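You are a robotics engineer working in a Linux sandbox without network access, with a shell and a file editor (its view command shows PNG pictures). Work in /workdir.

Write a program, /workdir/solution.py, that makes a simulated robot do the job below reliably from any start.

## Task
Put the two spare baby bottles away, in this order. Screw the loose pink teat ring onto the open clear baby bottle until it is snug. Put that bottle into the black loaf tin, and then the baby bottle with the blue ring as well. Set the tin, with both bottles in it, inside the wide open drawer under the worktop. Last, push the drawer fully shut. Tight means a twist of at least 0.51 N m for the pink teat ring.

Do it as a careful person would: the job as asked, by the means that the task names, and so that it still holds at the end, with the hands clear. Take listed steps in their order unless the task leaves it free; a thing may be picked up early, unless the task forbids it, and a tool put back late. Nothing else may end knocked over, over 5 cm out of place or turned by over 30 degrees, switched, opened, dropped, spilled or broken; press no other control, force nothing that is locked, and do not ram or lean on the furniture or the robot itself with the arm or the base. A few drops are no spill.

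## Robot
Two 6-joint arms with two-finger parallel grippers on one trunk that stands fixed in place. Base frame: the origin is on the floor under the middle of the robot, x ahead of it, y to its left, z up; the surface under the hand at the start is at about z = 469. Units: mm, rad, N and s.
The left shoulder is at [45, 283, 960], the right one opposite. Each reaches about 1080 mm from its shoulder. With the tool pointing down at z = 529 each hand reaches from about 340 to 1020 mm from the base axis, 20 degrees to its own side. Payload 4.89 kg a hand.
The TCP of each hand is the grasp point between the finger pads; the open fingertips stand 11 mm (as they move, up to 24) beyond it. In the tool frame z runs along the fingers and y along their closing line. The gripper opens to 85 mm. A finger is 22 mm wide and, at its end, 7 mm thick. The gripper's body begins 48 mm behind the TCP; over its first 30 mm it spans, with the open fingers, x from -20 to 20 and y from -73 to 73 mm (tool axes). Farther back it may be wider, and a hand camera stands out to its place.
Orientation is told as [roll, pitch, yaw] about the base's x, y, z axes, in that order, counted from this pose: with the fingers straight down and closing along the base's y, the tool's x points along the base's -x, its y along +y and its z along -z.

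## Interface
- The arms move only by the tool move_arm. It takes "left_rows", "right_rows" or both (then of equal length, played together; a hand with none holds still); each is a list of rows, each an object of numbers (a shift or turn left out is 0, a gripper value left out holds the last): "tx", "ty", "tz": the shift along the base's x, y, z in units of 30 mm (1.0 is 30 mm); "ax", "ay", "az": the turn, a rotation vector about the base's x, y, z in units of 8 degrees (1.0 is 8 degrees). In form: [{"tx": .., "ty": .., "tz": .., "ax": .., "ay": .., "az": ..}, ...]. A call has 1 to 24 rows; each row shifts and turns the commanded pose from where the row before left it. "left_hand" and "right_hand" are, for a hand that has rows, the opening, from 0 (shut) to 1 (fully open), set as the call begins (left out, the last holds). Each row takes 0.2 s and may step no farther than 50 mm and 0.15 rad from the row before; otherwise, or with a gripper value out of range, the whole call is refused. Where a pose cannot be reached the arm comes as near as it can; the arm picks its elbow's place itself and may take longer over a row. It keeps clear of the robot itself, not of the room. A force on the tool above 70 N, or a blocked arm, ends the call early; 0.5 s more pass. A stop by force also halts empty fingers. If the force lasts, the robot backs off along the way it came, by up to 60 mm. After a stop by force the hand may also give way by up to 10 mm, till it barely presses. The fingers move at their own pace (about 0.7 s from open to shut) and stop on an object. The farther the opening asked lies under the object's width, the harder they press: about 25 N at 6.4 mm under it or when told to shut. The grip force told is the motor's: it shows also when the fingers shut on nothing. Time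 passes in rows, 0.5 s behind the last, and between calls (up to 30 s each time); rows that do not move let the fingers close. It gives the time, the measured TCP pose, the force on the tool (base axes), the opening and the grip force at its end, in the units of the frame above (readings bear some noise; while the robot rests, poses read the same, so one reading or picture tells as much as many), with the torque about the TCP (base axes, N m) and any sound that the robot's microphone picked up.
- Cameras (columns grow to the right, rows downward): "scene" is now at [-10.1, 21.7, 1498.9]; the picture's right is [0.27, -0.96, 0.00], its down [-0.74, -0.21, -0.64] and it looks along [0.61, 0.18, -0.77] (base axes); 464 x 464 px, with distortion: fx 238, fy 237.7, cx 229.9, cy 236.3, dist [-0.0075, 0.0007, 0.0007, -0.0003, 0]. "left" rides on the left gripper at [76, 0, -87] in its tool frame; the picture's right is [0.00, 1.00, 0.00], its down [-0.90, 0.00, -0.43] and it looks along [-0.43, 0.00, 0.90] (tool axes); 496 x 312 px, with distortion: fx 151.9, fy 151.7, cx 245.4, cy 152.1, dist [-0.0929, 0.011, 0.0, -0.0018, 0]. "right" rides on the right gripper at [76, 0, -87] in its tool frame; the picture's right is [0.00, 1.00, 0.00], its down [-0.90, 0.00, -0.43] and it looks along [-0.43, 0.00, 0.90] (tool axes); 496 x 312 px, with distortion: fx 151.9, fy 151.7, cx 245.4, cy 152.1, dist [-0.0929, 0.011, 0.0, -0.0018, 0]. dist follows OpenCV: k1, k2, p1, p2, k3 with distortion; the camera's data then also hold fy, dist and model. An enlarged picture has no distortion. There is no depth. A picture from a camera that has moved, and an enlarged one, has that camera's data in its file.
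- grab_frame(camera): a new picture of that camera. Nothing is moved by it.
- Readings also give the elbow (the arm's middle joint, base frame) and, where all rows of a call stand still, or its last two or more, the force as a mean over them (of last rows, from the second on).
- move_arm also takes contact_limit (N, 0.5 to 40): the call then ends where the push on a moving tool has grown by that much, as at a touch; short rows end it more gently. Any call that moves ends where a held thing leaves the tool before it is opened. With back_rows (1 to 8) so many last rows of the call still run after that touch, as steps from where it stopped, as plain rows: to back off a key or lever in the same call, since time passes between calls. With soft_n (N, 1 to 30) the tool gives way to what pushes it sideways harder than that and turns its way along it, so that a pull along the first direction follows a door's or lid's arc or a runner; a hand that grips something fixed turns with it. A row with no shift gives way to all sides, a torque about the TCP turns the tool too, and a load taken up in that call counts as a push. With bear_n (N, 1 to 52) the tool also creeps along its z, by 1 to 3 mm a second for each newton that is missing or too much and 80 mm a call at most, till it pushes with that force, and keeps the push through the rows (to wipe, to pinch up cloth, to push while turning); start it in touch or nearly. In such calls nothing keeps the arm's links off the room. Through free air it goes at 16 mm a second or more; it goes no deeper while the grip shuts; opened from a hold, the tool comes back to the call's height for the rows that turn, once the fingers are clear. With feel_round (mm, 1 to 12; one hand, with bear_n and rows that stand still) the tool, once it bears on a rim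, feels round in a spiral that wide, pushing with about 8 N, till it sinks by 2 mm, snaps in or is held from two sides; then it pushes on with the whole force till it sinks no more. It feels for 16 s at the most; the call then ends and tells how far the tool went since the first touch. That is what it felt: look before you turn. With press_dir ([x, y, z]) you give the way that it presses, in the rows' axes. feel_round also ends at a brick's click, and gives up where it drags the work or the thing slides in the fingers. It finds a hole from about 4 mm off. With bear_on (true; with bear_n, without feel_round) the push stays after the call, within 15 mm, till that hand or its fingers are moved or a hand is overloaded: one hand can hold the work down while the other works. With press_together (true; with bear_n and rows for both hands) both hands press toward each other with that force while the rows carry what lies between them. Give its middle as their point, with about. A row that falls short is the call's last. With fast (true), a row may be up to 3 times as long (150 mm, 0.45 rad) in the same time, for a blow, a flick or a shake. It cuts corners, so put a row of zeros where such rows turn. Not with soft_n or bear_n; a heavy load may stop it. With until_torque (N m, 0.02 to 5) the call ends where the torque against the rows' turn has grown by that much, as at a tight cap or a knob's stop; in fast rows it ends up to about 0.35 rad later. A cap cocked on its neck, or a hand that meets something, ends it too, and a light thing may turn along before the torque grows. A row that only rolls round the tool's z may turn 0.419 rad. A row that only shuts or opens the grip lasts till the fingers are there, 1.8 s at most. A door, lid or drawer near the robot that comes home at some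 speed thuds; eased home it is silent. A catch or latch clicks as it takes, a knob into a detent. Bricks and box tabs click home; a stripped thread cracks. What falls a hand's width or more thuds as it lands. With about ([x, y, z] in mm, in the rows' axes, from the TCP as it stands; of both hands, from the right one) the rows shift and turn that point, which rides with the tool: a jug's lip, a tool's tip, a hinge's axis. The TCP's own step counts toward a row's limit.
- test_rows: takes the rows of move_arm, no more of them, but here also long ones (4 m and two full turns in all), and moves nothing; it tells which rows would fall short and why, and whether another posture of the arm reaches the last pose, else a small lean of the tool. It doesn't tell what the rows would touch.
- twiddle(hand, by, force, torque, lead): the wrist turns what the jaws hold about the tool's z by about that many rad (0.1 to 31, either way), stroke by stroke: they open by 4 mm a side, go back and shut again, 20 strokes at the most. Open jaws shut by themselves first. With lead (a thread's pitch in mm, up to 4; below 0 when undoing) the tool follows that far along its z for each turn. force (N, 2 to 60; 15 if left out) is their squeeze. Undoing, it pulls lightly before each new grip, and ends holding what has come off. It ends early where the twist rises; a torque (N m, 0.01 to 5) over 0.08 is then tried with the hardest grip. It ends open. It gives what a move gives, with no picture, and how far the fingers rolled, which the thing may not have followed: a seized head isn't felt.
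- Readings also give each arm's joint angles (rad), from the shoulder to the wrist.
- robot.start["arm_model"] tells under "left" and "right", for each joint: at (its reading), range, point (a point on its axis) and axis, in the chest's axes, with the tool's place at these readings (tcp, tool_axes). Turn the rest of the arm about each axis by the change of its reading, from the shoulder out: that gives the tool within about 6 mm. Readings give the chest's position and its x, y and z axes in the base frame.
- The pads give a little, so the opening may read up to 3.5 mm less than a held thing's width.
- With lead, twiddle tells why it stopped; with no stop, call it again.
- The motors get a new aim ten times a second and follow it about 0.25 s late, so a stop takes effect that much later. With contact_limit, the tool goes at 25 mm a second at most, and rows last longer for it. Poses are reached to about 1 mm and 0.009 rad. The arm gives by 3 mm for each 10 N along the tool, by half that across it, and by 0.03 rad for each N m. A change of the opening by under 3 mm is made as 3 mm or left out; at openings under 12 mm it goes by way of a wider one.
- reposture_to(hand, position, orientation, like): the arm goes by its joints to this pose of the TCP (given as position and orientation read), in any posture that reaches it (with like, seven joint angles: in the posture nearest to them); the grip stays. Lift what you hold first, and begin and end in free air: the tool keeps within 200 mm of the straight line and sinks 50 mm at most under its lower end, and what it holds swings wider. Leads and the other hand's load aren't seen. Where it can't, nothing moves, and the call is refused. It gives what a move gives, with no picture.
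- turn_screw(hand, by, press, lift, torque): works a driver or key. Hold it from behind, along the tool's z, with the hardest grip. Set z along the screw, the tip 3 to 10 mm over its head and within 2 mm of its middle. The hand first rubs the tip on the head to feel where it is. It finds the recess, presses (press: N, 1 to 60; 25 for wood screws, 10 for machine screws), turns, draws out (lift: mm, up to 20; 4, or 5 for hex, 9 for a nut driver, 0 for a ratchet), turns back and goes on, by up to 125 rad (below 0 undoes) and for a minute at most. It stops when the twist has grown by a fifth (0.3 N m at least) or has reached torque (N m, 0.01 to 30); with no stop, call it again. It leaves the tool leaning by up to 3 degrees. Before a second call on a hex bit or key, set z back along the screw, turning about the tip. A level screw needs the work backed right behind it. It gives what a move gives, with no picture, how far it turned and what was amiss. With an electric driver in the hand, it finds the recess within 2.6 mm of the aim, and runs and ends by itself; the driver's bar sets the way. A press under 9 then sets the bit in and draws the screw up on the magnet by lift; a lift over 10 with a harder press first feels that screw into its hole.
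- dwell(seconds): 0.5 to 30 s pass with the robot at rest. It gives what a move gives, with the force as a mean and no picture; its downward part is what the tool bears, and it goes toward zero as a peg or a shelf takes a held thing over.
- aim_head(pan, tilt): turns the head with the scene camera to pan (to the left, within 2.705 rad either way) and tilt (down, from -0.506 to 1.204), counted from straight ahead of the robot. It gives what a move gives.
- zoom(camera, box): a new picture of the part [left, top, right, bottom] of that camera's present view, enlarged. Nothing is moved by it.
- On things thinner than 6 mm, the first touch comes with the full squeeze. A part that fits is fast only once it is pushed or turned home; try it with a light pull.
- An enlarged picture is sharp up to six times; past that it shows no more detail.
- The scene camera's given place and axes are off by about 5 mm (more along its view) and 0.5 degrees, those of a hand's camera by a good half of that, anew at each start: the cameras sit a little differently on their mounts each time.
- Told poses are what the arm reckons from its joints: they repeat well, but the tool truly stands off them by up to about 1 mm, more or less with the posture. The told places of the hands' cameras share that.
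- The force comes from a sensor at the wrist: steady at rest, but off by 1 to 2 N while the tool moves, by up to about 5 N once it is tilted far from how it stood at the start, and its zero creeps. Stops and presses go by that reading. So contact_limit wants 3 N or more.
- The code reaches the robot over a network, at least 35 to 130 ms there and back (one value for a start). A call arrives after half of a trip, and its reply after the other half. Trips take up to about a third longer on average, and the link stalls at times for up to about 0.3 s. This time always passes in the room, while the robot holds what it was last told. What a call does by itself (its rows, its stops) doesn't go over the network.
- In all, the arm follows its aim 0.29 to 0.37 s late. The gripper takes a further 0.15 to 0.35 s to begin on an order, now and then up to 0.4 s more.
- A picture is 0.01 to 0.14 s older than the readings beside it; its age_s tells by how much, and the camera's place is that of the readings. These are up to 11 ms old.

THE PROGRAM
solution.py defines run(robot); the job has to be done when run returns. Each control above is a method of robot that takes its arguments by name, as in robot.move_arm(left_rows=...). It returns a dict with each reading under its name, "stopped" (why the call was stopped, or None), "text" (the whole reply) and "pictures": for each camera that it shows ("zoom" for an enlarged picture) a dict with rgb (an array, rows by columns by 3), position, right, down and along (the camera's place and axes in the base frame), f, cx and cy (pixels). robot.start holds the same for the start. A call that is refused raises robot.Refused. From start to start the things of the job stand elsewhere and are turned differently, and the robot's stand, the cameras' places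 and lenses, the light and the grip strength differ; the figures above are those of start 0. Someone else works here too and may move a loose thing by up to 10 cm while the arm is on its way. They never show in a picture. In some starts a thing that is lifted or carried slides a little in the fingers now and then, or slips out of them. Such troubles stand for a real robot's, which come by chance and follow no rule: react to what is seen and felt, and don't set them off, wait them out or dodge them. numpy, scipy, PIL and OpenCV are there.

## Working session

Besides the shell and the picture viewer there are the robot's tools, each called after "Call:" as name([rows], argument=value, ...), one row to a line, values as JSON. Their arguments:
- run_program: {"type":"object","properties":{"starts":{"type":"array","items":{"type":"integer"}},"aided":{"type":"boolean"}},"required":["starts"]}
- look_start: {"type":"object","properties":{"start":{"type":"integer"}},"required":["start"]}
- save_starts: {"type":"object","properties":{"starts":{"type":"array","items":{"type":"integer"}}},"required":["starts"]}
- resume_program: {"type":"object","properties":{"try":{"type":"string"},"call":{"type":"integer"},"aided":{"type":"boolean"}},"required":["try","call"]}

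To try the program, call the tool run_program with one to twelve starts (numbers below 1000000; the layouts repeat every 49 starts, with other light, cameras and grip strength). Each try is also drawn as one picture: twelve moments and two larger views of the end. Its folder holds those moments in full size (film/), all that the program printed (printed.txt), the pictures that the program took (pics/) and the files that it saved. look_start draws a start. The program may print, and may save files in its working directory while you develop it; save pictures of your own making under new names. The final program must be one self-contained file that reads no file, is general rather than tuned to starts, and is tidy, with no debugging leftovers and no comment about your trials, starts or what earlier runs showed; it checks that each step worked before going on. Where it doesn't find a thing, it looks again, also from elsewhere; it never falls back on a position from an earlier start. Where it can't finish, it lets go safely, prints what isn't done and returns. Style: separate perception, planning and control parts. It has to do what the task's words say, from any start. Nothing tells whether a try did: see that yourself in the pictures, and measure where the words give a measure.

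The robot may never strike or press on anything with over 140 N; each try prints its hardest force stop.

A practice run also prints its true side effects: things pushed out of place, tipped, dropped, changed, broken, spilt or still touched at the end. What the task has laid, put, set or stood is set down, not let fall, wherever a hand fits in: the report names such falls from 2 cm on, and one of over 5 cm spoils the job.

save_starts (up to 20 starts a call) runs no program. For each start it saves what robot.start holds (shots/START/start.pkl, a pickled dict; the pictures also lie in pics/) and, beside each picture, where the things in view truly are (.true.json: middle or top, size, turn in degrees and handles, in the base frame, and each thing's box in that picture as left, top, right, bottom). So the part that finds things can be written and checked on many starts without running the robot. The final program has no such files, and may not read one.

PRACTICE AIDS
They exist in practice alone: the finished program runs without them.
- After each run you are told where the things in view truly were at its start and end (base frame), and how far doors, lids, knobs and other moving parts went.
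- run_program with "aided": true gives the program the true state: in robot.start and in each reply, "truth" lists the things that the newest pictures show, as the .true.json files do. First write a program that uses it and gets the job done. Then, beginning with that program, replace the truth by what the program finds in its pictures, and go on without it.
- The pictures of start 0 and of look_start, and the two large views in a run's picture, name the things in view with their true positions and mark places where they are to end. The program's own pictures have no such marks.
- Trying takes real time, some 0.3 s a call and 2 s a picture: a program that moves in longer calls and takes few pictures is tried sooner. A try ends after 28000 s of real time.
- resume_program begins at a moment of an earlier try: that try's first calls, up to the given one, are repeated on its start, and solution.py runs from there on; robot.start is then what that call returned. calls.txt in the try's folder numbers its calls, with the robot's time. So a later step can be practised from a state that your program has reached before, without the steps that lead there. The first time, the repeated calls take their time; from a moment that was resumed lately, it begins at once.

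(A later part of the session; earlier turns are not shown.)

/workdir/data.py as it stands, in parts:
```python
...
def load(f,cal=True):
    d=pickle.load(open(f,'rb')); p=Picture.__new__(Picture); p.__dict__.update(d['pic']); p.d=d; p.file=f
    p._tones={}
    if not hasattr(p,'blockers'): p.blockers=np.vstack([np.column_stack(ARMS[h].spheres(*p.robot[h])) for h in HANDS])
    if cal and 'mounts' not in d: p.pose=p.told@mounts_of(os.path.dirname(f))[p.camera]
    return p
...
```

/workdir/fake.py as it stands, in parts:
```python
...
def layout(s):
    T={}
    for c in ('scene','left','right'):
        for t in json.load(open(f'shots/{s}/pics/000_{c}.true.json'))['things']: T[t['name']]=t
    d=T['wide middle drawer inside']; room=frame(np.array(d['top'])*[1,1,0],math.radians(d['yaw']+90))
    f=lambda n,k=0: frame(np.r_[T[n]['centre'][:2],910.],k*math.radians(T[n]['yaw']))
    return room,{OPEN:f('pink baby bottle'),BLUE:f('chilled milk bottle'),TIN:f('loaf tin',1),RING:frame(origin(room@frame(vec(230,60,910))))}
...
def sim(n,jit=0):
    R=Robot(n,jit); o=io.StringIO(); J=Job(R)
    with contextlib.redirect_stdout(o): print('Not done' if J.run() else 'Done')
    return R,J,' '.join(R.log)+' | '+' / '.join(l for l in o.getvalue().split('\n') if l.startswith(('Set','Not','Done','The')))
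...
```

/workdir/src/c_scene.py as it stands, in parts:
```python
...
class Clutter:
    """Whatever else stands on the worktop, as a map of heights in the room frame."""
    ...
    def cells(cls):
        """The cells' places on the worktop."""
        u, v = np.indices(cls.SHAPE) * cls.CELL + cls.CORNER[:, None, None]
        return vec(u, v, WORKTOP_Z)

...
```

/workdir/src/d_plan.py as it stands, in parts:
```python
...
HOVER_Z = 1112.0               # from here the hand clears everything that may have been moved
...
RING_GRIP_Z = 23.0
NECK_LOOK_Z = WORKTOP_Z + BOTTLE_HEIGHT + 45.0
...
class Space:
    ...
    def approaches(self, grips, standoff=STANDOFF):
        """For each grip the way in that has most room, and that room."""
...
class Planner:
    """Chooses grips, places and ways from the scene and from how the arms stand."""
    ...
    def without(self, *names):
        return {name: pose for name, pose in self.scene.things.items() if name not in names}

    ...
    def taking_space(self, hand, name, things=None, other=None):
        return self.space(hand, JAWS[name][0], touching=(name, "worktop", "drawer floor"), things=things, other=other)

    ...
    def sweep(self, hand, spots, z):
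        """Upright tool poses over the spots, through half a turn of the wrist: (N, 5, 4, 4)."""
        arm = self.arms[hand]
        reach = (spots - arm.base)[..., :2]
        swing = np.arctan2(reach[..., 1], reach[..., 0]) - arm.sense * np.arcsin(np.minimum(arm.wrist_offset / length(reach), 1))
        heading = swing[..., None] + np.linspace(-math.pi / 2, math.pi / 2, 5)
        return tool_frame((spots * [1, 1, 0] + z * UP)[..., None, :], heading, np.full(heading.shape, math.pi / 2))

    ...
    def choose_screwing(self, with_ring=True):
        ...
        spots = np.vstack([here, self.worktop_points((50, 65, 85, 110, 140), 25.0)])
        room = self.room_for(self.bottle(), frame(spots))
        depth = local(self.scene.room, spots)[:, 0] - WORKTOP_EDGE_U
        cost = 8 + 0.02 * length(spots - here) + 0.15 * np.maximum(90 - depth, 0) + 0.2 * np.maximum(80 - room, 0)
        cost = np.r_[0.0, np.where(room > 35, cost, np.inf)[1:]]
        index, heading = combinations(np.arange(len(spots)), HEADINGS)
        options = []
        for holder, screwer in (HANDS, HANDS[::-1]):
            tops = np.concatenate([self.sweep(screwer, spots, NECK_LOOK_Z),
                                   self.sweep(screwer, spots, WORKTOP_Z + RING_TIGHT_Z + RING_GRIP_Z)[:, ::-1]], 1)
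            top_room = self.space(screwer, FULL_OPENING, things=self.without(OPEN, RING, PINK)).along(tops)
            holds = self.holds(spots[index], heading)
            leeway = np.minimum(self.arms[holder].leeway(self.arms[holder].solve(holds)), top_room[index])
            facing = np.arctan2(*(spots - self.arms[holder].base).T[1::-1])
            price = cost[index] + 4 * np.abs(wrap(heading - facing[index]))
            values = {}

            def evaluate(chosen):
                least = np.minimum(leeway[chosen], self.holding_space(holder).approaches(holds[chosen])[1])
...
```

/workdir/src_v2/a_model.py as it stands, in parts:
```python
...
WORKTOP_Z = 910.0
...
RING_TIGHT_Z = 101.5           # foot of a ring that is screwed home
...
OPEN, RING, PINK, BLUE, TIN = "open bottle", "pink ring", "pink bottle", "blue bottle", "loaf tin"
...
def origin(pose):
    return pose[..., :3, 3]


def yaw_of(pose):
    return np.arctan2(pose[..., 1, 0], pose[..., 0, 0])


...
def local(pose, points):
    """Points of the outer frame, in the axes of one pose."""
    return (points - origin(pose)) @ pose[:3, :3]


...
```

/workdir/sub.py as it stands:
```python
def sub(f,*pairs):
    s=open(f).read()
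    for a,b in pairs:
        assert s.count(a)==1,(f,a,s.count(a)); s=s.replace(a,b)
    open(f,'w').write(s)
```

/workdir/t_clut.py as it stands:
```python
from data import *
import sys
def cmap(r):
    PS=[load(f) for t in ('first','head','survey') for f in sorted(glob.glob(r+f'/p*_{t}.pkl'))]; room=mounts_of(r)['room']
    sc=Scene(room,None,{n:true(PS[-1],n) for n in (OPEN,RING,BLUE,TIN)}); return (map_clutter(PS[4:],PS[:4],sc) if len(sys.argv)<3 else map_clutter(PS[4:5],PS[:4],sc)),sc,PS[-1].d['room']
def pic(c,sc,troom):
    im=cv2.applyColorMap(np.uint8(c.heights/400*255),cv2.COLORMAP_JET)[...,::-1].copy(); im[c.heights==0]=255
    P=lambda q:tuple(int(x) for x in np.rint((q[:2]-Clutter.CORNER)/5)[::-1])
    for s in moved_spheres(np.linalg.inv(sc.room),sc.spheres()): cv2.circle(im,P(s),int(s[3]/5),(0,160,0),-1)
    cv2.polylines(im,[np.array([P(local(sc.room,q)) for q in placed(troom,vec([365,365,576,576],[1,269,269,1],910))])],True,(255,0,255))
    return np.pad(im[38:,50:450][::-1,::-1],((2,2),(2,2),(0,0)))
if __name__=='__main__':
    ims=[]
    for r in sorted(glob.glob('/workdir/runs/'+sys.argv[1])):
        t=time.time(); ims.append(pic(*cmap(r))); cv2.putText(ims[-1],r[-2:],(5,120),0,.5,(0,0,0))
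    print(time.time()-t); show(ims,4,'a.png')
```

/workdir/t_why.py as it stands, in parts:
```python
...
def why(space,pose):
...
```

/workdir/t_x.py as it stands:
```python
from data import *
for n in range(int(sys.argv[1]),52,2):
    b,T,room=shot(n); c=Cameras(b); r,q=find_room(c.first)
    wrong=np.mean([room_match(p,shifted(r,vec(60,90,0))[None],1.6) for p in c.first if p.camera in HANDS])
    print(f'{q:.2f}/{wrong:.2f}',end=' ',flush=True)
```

```bash
cd /workdir && cat /tmp/p0.txt /tmp/p1.txt | sort -n | cut -c1-330; OMP_NUM_THREADS=1 MM=1 python3 t_why.py 0 25 2>&1 | cut -c1-400; python3 t_x.py 0 >/dev/null 2>&1 & sleep 0; python3 - <<'E'
from fake import *
for n in (22,25,36):
    room,T=layout(n); print(n,{k:local(room,origin(p))[:2].round() for k,p in T.items()},round(math.degrees(yaw_of(T[TIN])-yaw_of(room))))
E
```

```text
22 436s T404 c192 Ll Lr pr:rp70r35 pr:rp70r35 pr:rp70r35 pr:rp70r35 pr:rp70r35 pr:rp70r35 pr:rp70r35 pr:rp70r35 pr:rp70r35 pr:rp70r35 pr:rp70r35 | Not done
24 21s T362 c129 Ll Lr ob:lp35r35 ob:rp25r35 pr:lp90r33 pb:rp60r35 bb:rp90r35 lt:rp68r26 | Done
26 19s T366 c129 Ll Lr ob:lp35r29 ob:rp25r34 pr:lp90r35 pb:rp45r35 bb:rp45r35 lt:rp68r26 | Done
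28 35s T391 c143 Ll Lr ob:rp35r35 ob:rp25r34 pr:lp90r35 lt:rp68r34 pb:rp45r35 bb:rp60r35 lt:rp68r26 | Done
30 16s T362 c128 Ll Lr ob:lp45r35 ob:rp25r34 pr:lp90r35 pb:rp60r35 bb:rp30r35 lt:rp68r26 | Done
32 35s T323 c124 Ll Lr ob:rp45r35 ob:lp25r34 pr:rp90r31 pb:rp60r35 bb:rp75r35 lt:rp68r26 | Done
34 28s T391 c143 Ll Lr ob:rp35r35 ob:rp25r34 pr:lp90r35 lt:rp68r21 pb:rp45r35 bb:rp60r35 lt:rp68r26 | Done
36 71s T249 c83 Ll Lr pr:rp70r35 ob:rp35r23 ob:rp25r35 pr:lp90r14 Ll Lr Ll Lr | Setback: no hand can draw the tin near / Setback: no hand can draw the tin near / Setback: no hand can draw the tin near / Setback: no hand can draw the tin near / Setback: no hand can draw the tin near / Setback: no hand can draw the tin near / Setb
40 37s T353 c135 Ll Lr ob:lp35r35 ob:lp25r34 pr:rp90r35 lt:rp61r33 pb:rp45r35 bb:rp45r35 lt:rp68r26 | Done
44 25s T384 c142 Ll Lr ob:rp55r31 ob:rp25r34 pr:lp90r35 lt:rp68r35 pb:rp60r35 bb:rp60r35 lt:lp68r26 | Done
48 12s T329 c113 Ll Lr ob:rp25r35 pr:lp90r35 pb:rp60r35 bb:rp30r35 lt:lp68r26 | Done
placings [] cupboards:21#44 clutter:67#27 | open bottle:8#-1 lee:25#-1 [-0.80869877]
Ll Lr ob:rp25r35 pr:lp90r35 | Setback: there is no way to carry the pink ring / Not done
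22 {'open bottle': array([ 368., -100.]), 'blue bottle': array([ 257., -537.]), 'loaf tin': array([ 564., -167.]), 'pink ring': array([230.,  60.])} 55
25 {'open bottle': array([ 169., -218.]), 'blue bottle': array([ 395., -507.]), 'loaf tin': array([ 397., -252.]), 'pink ring': array([230.,  60.])} 57
36 {'open bottle': array([ 402., -127.]), 'blue bottle': array([ 391., -235.]), 'loaf tin': array([ 564., -243.]), 'pink ring': array([230.,  60.])} 84
```

```bash
cd /workdir && export OMP_NUM_THREADS=1; python3 - <<'E'
import sys; sys.argv=['x','y']
from t_clut import *
c,sc,_=cmap('/workdir/runs/016_start71'); pickle.dump((c.heights,),open('hm71.pkl','wb'))
E
cat > t_x.py <<'E'
from t_why import *
c0=Planner.carry
def carry(self,hand,name,grip,goals,costs):
    r=c0(self,hand,name,grip,goals,costs)
    if r is None and name==RING:
        t=goals[0]@np.linalg.inv(self.scene.things[name])@grip; sp=self.taking_space(hand,name,self.without(name))
        for w in sp.approaches(t[None])[0][0]: print(local(self.scene.room,origin(w)).round(),why(sp,w),file=sys.stderr)
    return r
Planner.carry=carry
print(sim(25)[2])
E
MM=1 python3 t_x.py & HM=hm71.pkl MM=7 timeout 400 python3 fake.py 0 22; wait
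```

```text
Ll Lr ob:rp25r35 pr:lp90r35 | Setback: there is no way to carry the pink ring / Not done
22 15s T202 c64 Ll Lr ob:rp35r35 ob:rp25r35 pr:lp90r14 Ll Lr | Setback: no hand can draw the tin near / Setback: no hand can draw the tin near / Setback: no hand can draw the tin near / Setback: no hand can draw the tin near / Setback: no hand can draw the tin near / Not done[ 136. -196. 1112.] other arm:48#-1 lee:84#-1
[ 149. -205. 1104.] other arm:47#-1 open bottle:77#-1
[ 164. -215. 1095.] lee:11#-1 other arm:48#-1
[ 169. -218. 1092.] unreach -1
[ 169. -218. 1077.] lee:16#-1 other arm:44#-1
[ 169. -218. 1063.] lee:25#-1 open bottle:39#-1
```

```bash
cd /workdir && export OMP_NUM_THREADS=1; python3 - <<'E'
from sub import sub
sub('src/d_plan.py',('''            tops = np.concatenate([self.sweep(screwer, spots, NECK_LOOK_Z),
                                   self.sweep(screwer, spots, WORKTOP_Z + RING_TIGHT_Z + RING_GRIP_Z)[:, ::-1]], 1)
''','''            tops = np.concatenate([self.sweep(screwer, spots, HOVER_Z - 15)[:, 2:3], self.sweep(screwer, spots, NECK_LOOK_Z),
                                   self.sweep(screwer, spots, WORKTOP_Z + RING_TIGHT_Z + RING_GRIP_Z)[:, ::-1]], 1)
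'''))
from fake import *
h=pickle.load(open('hm71.pkl','rb'))[0]; c=Clutter.cells(); u,v=c[...,0],c[...,1]
st=(v>-60)&(v<290)&(u>300)&(u<470); h2=h.copy(); h2[st]=np.minimum(h[st],np.ceil(np.clip((u[st]-345)/.26,60,400)/30)*30).clip(0,400)
pickle.dump((h2,),open('hm71t.pkl','wb'))
for vv in (-20,0,20,60,140,240): print(vv,h[int((330-Clutter.CORNER[0])/5):int((480-Clutter.CORNER[0])/5):2,int((vv+1500)/5)].astype(int))
E
(HM=hm71t.pkl MM=8 timeout 400 python3 fake.py 0 22 > /tmp/a.txt 2>&1;  python3 fake.py 0 25 38 >> /tmp/a.txt 2>&1) & HM=hm71t.pkl MM=8 timeout 400 python3 fake.py 0 36; python3 fake.py 0 42 46; wait; cat /tmp/a.txt
```

```text
-20 [0 0 0 0 0 0 0 0 0 0 0 0 0 0 0]
0 [  0   0   0   0   0   0 120 120 210 400 400 400 180 180 400]
20 [  0   0   0 120 120 400 400 400 400 400 400 400 400 400 400]
60 [  0   0 180 400 400 400 400 400 400 400 400 400 400 400 400]
140 [  0   0   0   0   0 400 400 400 400 400 400 400 400 400 400]
240 [  0 400 400 240 240 400 400 400 400 400 400 400 400 400 400]
36 7s T201 c65 Ll Lr ob:rp35r31 ob:rp25r35 pr:lp90r35 Ll Lr | Setback: no hand can draw the tin near / Setback: no hand can draw the tin near / Setback: no hand can draw the tin near / Setback: no hand can draw the tin near / Setback: no hand can draw the tin near / Setback: no hand can draw the tin near / Not done
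42 13s T330 c114 Ll Lr ob:rp25r35 pr:lp90r35 pb:lp60r35 bb:rp45r35 lt:lp68r26 | Done
46 17s T391 c142 Ll Lr ob:lp45r14 ob:rp25r35 pr:lp90r35 lt:rp68r35 pb:lp45r35 bb:rp30r35 lt:lp68r26 | Done
22 15s T200 c64 Ll Lr ob:rp35r35 ob:rp25r35 pr:lp90r35 Ll Lr | Setback: no hand can draw the tin near / Setback: no hand can draw the tin near / Setback: no hand can draw the tin near / Setback: no hand can draw the tin near / Setback: no hand can draw the tin near / Setback: no hand can draw the tin near / Not done
25 33s T380 c140 Ll Lr ob:rp35r35 ob:rp25r35 pr:lp90r35 lt:rp61r35 pb:rp45r35 bb:rp60r35 lt:lp68r26 | Done
38 32s T391 c143 Ll Lr ob:rp35r35 ob:rp25r34 pr:lp90r35 lt:lp68r35 pb:lp45r35 bb:rp45r35 lt:lp68r26 | Done
```

```bash
cd /workdir; ls; cat build.sh; wc -l src/*; ls runs | tail -5
```

```text
__pycache__
build.sh
cam.py
data.py
fake.py
fakeall.sh
hm71.pkl
hm71t.pkl
mont.py
mp.py
o0.pkl
o1
o1.pkl
o2
pics
prof.py
runs
sec.py
sec2.py
shots
solution.py
src
src_v2
start0
sub.py
t_clut.py
t_clut2.py
t_clut3.py
t_d.py
t_fit.py
t_glob.py
t_held.py
t_kin.py
t_lines.py
t_neck.py
t_neck2.py
t_open.py
t_open2.py
t_open3.py
t_pad.py
t_plan.py
t_plate.py
t_q.py
t_room.py
t_top.py
t_v1.py
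t_why.py
t_x.py
tab.py
view
#!/bin/bash
# build.sh dev|real
cd /workdir/src
P="a_model.py b_kin.py c_scene.py c_camera.py c_fit.py c_see.py d_plan.py e_ctrl.py f_job.py"
if [ "$1" = dev ]; then cat $P z_dev.py > ../solution.py; else cat $P > ../solution.py; fi
python3 -m py_compile ../solution.py
    80 src/_c_camera_v1.py
  1523 src/_truth_v1.py
   153 src/a_model.py
   105 src/b_kin.py
   116 src/c_camera.py
   344 src/c_fit.py
    95 src/c_scene.py
   163 src/c_see.py
   619 src/d_plan.py
    28 src/e1.py
    27 src/e2.py
    17 src/e3.py
    13 src/e4.py
    15 src/e5.py
    16 src/e6.py
   283 src/e_ctrl.py
   245 src/f_job.py
    68 src/x_lib.py
    85 src/z_dev.py
    78 src/z_truth.py
  4073 total
016_start84
016_start89
016_start94
017_start100
018_start100
```

```bash
cd /workdir; wc -c src/[a-f]_*.py src/z_dev.py; cat src/a_model.py src/b_kin.py src/c_scene.py
```

```text
  4926 src/a_model.py
  5746 src/b_kin.py
  6068 src/c_camera.py
 18338 src/c_fit.py
  4192 src/c_scene.py
  8873 src/c_see.py
 34595 src/d_plan.py
 12831 src/e_ctrl.py
 12571 src/f_job.py
  5189 src/z_dev.py
113329 total
"""Put two baby bottles away: screw the pink ring on, stand both bottles in the loaf tin,
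set the tin in the open drawer and push the drawer shut.

Parts: known sizes, geometry, kinematics, perception, planning, control, the job.
Units are mm, rad, N and s; poses are 4 x 4 matrices in the base frame, often in batches.
"""
import copy
import functools
import math
from dataclasses import dataclass, field, replace

import cv2
import numpy as np
from scipy.spatial.transform import Rotation, Slerp

# ======================================================================================
# Known sizes
# ======================================================================================

# The fitted kitchen, in the room frame: the origin lies under the middle of the open
# drawer, u points into the cupboards and v to the left. Where it stands is found by sight.
WORKTOP_Z = 910.0
WORKTOP_EDGE_U, WORKTOP_MIDDLE_U = 146.0, 443.0
WALL_U, UPSTAND_Z = 740.0, 1014.0
FRONTS_U = 161.0
WALL_CUPBOARD_U, WALL_CUPBOARD_Z = 390.0, 1350.0
UPPER_HANDLE_U, UPPER_HANDLE_Z, UPPER_HANDLE_HALF = 124.0, 791.0, 262.0
DRAWER_FLOOR_Z = 469.0
DRAWER_TOP_Z, DRAWER_SIDE_Z = 710.0, 607.0
DRAWER_HALF = 457.0
DRAWER_BACK_U = 210.0
PANEL_OUT_U, PANEL_IN_U, PANEL_HALF = -259.0, -241.0, 497.0
HANDLE_U, HANDLE_Z, HANDLE_HALF = -296.0, 568.0, 250.0
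DRAWER_TRAVEL = FRONTS_U - PANEL_OUT_U

# The things. Heights count from a thing's foot.
BOTTLE_RADIUS, BOTTLE_HEIGHT, NECK_RADIUS = 29.5, 112.0, 22.5
BAND_RADIUS, BAND_HEIGHT, RING_HEIGHT = 26.0, 15.0, 51.0
RING_TIGHT_Z = 101.5           # foot of a ring that is screwed home
RING_SEATED_Z = 104.0          # foot of a ring that has dropped over the neck
TIN_HALF, TIN_FOOT_HALF, TIN_HEIGHT = (125.0, 65.0), (108.0, 48.0), 70.0
TIN_FLOOR_Z = 4.0
TIN_FLANGE = 6.5
TIN_SLOT = 62.0                # the bottles stand this far from the tin's middle
WEIGHT_OF_TIN = 4.5

SNUG_TORQUE = 0.51

OPEN, RING, PINK, BLUE, TIN = "open bottle", "pink ring", "pink bottle", "blue bottle", "loaf tin"
HANDS = ("left", "right")


class Setback(Exception):
    """A step did not go as planned; it may be tried again after a new look."""


# ======================================================================================
# Geometry
# ======================================================================================

UP = np.array([0.0, 0.0, 1.0])


def vec(x, y, z):
    return np.stack(np.broadcast_arrays(x, y, z), -1).astype(float)


def length(v):
    return np.sqrt(dot(v, v))


def unit(v):
    return v / np.maximum(length(v), 1e-9)[..., None]


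def dot(a, b):
    return np.einsum("...i,...i->...", a, b)


def wrap(angle):
    return (angle + math.pi) % (2 * math.pi) - math.pi


def combinations(*axes):
    """Every combination of the given values, as one flat array for each axis."""
    return [a.ravel() for a in np.meshgrid(*axes, indexing="ij")]


def from_axes(position, x, z):
    position, x, z = np.broadcast_arrays(position, x, z)
    pose = np.zeros(position.shape[:-1] + (4, 4))
    pose[..., :3, :] = np.stack([x, np.cross(z, x), z, position], -1)
    pose[..., 3, 3] = 1.0
    return pose


def frame(position, yaw=0.0):
    """An upright frame."""
    return from_axes(position, vec(np.cos(yaw), np.sin(yaw), 0.0), UP)


def tool_frame(position, heading, pitch, side=1):
    """A tool pose with a level closing line; side 1 has the camera below, -1 above."""
    ahead = vec(np.cos(heading), np.sin(heading), 0.0)
    cos, sin = np.cos(pitch)[..., None], np.sin(pitch)[..., None]
    x = -(sin * ahead + cos * UP) * np.asarray(side)[..., None]
    return from_axes(position, x, cos * ahead - sin * UP)


def origin(pose):
    return pose[..., :3, 3]


def yaw_of(pose):
    return np.arctan2(pose[..., 1, 0], pose[..., 0, 0])


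def shifted(pose, shift):
    return frame(shift) @ pose


def backed(pose, distance):
    """The tool drawn back along its fingers."""
    return shifted(pose, -np.asarray(distance)[..., None] * pose[..., :3, 2])


def turned(pose, point, angle):
    """The pose turned about the vertical through a point."""
    return frame(point, angle) @ frame(-np.asarray(point)) @ pose


def placed(pose, points):
    """Points (..., K, 3) given in the pose's axes, in the outer frame."""
    return points @ np.swapaxes(pose[..., :3, :3], -1, -2) + origin(pose)[..., None, :]


def local(pose, points):
    """Points of the outer frame, in the axes of one pose."""
    return (points - origin(pose)) @ pose[:3, :3]


def turn_between(a, b):
    return Rotation.from_matrix(b[..., :3, :3] @ np.swapaxes(a[..., :3, :3], -1, -2)).as_rotvec()


def straight(a, b, count):
    """Evenly spaced poses from a to b, both included."""
    share = np.linspace(0.0, 1.0, count)[:, None]
    poses = frame(origin(a) + share * (origin(b) - origin(a)))
    poses[:, :3, :3] = Rotation.from_rotvec(share * turn_between(a, b)).as_matrix() @ a[:3, :3]
    return poses


# ======================================================================================
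# Kinematics
# ======================================================================================

FULL_OPENING = 85.0
CAMERA_IN_TOOL = np.array([76.0, 0.0, -87.0])
CAMERA_TILT = math.radians(25.5)
REAL_JOINTS = [0, 1, 3, 4, 5, 6]


def tip_length(opening):
    """How far the fingertips stand beyond the TCP."""
    return float(np.interp(opening, [25, 52, 68, 85], [24, 20.5, 17, 11]))


def gripper_spheres(opening):
    """Spheres [x, y, z, radius] in tool axes: the wrist end with the camera, and the hand."""
    half, tip = opening / 2, tip_length(opening)
    wrist = [(0, 0, -135, 40), (0, 0, -108, 38), (-38, 0, -105, 20), (82, 0, -99, 19), (54, 0, -112, 12)]
    hand = [(0, side * y, z, radius) for side in (1, -1) for y, z, radius in (
        (15, -72, 24), (57, -70, 16), (half / 2 + 37, -47, 16), (half / 2 + 16, -45, 17),
        (half + 16, tip - 38, 14), (half + 4, tip - 26, 11), (half + 3, tip - 10, 10))]
    return np.array(wrist, float), np.array(hand, float)


class Arm:
    """One arm in its elbow-up posture, with link lengths read from the robot's own model."""

    def __init__(self, model, chest):
        point, axis = np.array(model["point"]), np.array(model["axis"])
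        self.base = point[0] + chest
        self.sense = float(np.sign(axis[0][2]))
        across = self.sense * axis[1]
        self.upper_offset = (point[1] - point[0]) @ across
        self.fore_offset = (point[4] - point[0]) @ across
        self.wrist_offset = (point[5] - point[0]) @ across
        self.upper, self.fore = (length(np.cross(point[b] - point[a], across)) for a, b in ((1, 3), (3, 4)))
        self.wrist = abs((point[6] - point[5]) @ axis[5])
        self.tool = abs((np.array(model["tcp"]) - point[5]) @ axis[6])
        self.low, self.high = np.array(model["range"])[REAL_JOINTS].T
        # Keep away from the stretched elbow and the straight wrist.
        self.low[2], self.low[4], self.high[4] = 0.12, 0.3, math.pi - 0.3

    def _plane(self, swing):
        return vec(np.cos(swing), np.sin(swing), 0.0), vec(-np.sin(swing), np.cos(swing), 0.0)

    def solve(self, pose):
        """Joint angles for tool poses; NaN where a pose is out of reach."""
        x, z = pose[..., :3, 0], pose[..., :3, 2]
        centre = origin(pose) - self.tool * z - self.base
        with np.errstate(invalid="ignore"):
            swing = np.arctan2(centre[..., 1], centre[..., 0]) - self.sense * np.arcsin(
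                self.wrist_offset / length(centre[..., :2]))
            out, across = self._plane(swing)
            link = unit(np.cross(z, across))
            knuckle = centre - self.wrist * link
            far, high = dot(knuckle, out), knuckle[..., 2]
            elbow = np.arccos((far ** 2 + high ** 2 - self.upper ** 2 - self.fore ** 2) / (2 * self.upper * self.fore))
        shoulder = np.arctan2(far, high) - np.arctan2(self.fore * np.sin(elbow), self.upper + self.fore * np.cos(elbow))
        bend = shoulder + elbow - np.arctan2(-link[..., 2], dot(link, out))
        middle = (self.low[3] + self.high[3]) / 2
        side = np.arccos(np.clip(self.sense * dot(z, across), -1, 1))
        roll = self.sense * np.arctan2(dot(np.cross(x, link), z), -dot(link, x))
        return np.stack([self.sense * wrap(swing), shoulder, elbow, middle + wrap(bend - middle), side, roll], -1)

    def _chain(self, joints):
        q = [joints[..., k, None] for k in range(6)]
        out, across = self._plane(self.sense * joints[..., 0])
        inward = self.sense * across
        elbow = self.base + self.upper * (np.sin(q[1]) * out + np.cos(q[1]) * UP)
        knuckle = elbow + self.fore * (np.sin(q[1] + q[2]) * out + np.cos(q[1] + q[2]) * UP)
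        droop = q[1] + q[2] - q[3]
        link = np.cos(droop) * out - np.sin(droop) * UP
        z = np.cos(q[4]) * inward + np.sin(q[4]) * np.cross(across, link)
        x = -np.cos(q[5]) * link - self.sense * np.sin(q[5]) * np.cross(z, link)
        tcp = knuckle + self.wrist_offset * inward + self.wrist * link + self.tool * z
        return from_axes(tcp, x, z), inward, elbow, knuckle, link

    def pose(self, joints):
        return self._chain(joints)[0]

    def leeway(self, joints):
        """Distance to the nearest joint limit, a hundredth of a radian counting as a millimetre."""
        room = np.minimum(joints - self.low, self.high - joints).min(-1)
        return np.nan_to_num(100.0 * room, nan=-999.0)

    def links(self, joints):
        """The tool pose, and centres and radii of spheres that cover the arm, the wrist last."""
        pose, inward, elbow, knuckle, link = self._chain(joints)
        z = pose[..., :3, 2]
        upper, fore, wrist = (offset * inward for offset in (self.upper_offset, self.fore_offset, self.wrist_offset))
        centre = knuckle + wrist + self.wrist * link
        rods = ((self.base + upper, elbow + upper, 7, 60), (elbow + upper / 2, elbow, 2, 62),
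                (elbow + fore, knuckle + fore, 9, 46), (knuckle - 10 * inward, knuckle + wrist / 2, 2, 46),
                (knuckle + wrist - 15 * link, centre - 45 * link, 2, 46), (centre - 15 * z, centre + 70 * z, 3, 45))
        centres = [a + share * (b - a) for a, b, count, _ in rods for share in np.linspace(0, 1, count)]
        return pose, np.stack(centres, -2), np.repeat([rod[3] for rod in rods], [rod[2] for rod in rods])

    def spheres(self, joints, opening):
        """Centres and radii of spheres that cover the arm and its gripper."""
        pose, centres, radii = self.links(joints)
        gripper = np.vstack(gripper_spheres(opening))
        return np.concatenate([centres, placed(pose, gripper[:, :3])], -2), np.r_[radii, gripper[:, 3]]


# ======================================================================================
# Perception
# ======================================================================================

def thing_spheres(name):
    """Spheres [x, y, z, radius] that cover a thing, in its own frame."""
    if name == TIN:
        x, y = np.array(TIN_HALF) - 8
        rim = [(a, b, 63, 8) for a in np.linspace(-x, x, 7) for b in (-y, y)]
        rim += [(a, b, 63, 8) for a in (-x, x) for b in (-y / 3, y / 3)]
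        return np.array(rim + [(a, b, 27, 30) for a in np.linspace(-85, 85, 5) for b in (-25, 25)], float)
    body = [(28, 31), (50, 30), (75, 30), (89, 24)]
    stack = {OPEN: body, RING: [(18, 27), (41, 10)]}.get(name, body + [(108, 26), (141, 12)])
    return np.array([(0, 0, z, radius) for z, radius in stack], float)


def moved_spheres(pose, spheres):
    return np.c_[placed(pose, spheres[:, :3]), spheres[:, 3]]


class Clutter:
    """Whatever else stands on the worktop, as a map of heights in the room frame."""

    CELL, STOREY, TALLEST = 5.0, 10.0, 400.0
    CORNER = np.array([WORKTOP_EDGE_U - 200, -1500.0])
    SHAPE = (160, 520)

    def __init__(self, room, heights):
        self.room, self.heights = room, heights
        levels = np.arange(0.0, self.TALLEST + 200, self.STOREY, dtype=np.float32)
        self.gaps = np.full(self.SHAPE + levels.shape, 1000.0, np.float32)
        for height in np.unique(heights[heights > 0]):
            beside = cv2.distanceTransform(np.uint8(heights < height), cv2.DIST_L2, 5) * self.CELL
            np.minimum(self.gaps, np.hypot(beside[..., None], np.maximum(levels - np.float32(height), 0)), out=self.gaps)

    @classmethod
    def cells(cls):
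        """The cells' places on the worktop."""
        u, v = np.indices(cls.SHAPE) * cls.CELL + cls.CORNER[:, None, None]
        return vec(u, v, WORKTOP_Z)

    @classmethod
    def cell_of(cls, places):
        return tuple(np.moveaxis(np.clip(np.rint((places - cls.CORNER) / cls.CELL), 0, np.array(cls.SHAPE) - 1).astype(int), -1, 0))

    def distance(self, points):
        high = points[..., 2] - WORKTOP_Z
        level = np.clip(np.rint(high / self.STOREY), 0, self.gaps.shape[2] - 1).astype(int)
        return np.hypot(self.gaps[self.cell_of(local(self.room, points)[..., :2]) + (level,)], np.minimum(high, 0))


@dataclass
class Scene:
    """What is known of the room."""
    room: np.ndarray
    clutter: Clutter = None
    things: dict = field(default_factory=dict)     # the pose of each thing's foot
    held: dict = field(default_factory=dict)       # what each hand grips
    doubted: set = field(default_factory=set)      # things that were not where they should be
    pushed: float = 0.0                            # how far the drawer has gone in

    def over_tin(self, pose):
        if TIN not in self.things:
            return False
        return bool((np.abs(local(self.things[TIN], origin(pose))[:2]) < TIN_HALF).all())

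    def in_tin(self, name):
        return name in self.things and self.over_tin(self.things[name])

    def in_drawer(self, name):
        return name in self.things and self.things[name][2, 3] < DRAWER_TOP_Z

    def contents(self, name):
        """The things that ride in the named one."""
        return [other for other in (PINK, BLUE) if name == TIN and self.in_tin(other)]

    def with_contents(self, name):
        return [name] + self.contents(name)

    def loose(self):
        """The things that no hand has hold of."""
        held = [part for name in self.held.values() for part in self.with_contents(name)]
        return [name for name in self.things if name not in held]

    def move(self, name, pose):
        """Give a thing a new pose; what rides in it goes along."""
        change = pose @ np.linalg.inv(self.things[name])
        self.things.update({part: change @ self.things[part] for part in self.with_contents(name)})

    def spheres(self, besides=()):
        """Spheres that cover the things."""
        return np.vstack([np.zeros((0, 4))] + [moved_spheres(pose, thing_spheres(name))
                                               for name, pose in self.things.items() if name not in besides])
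```

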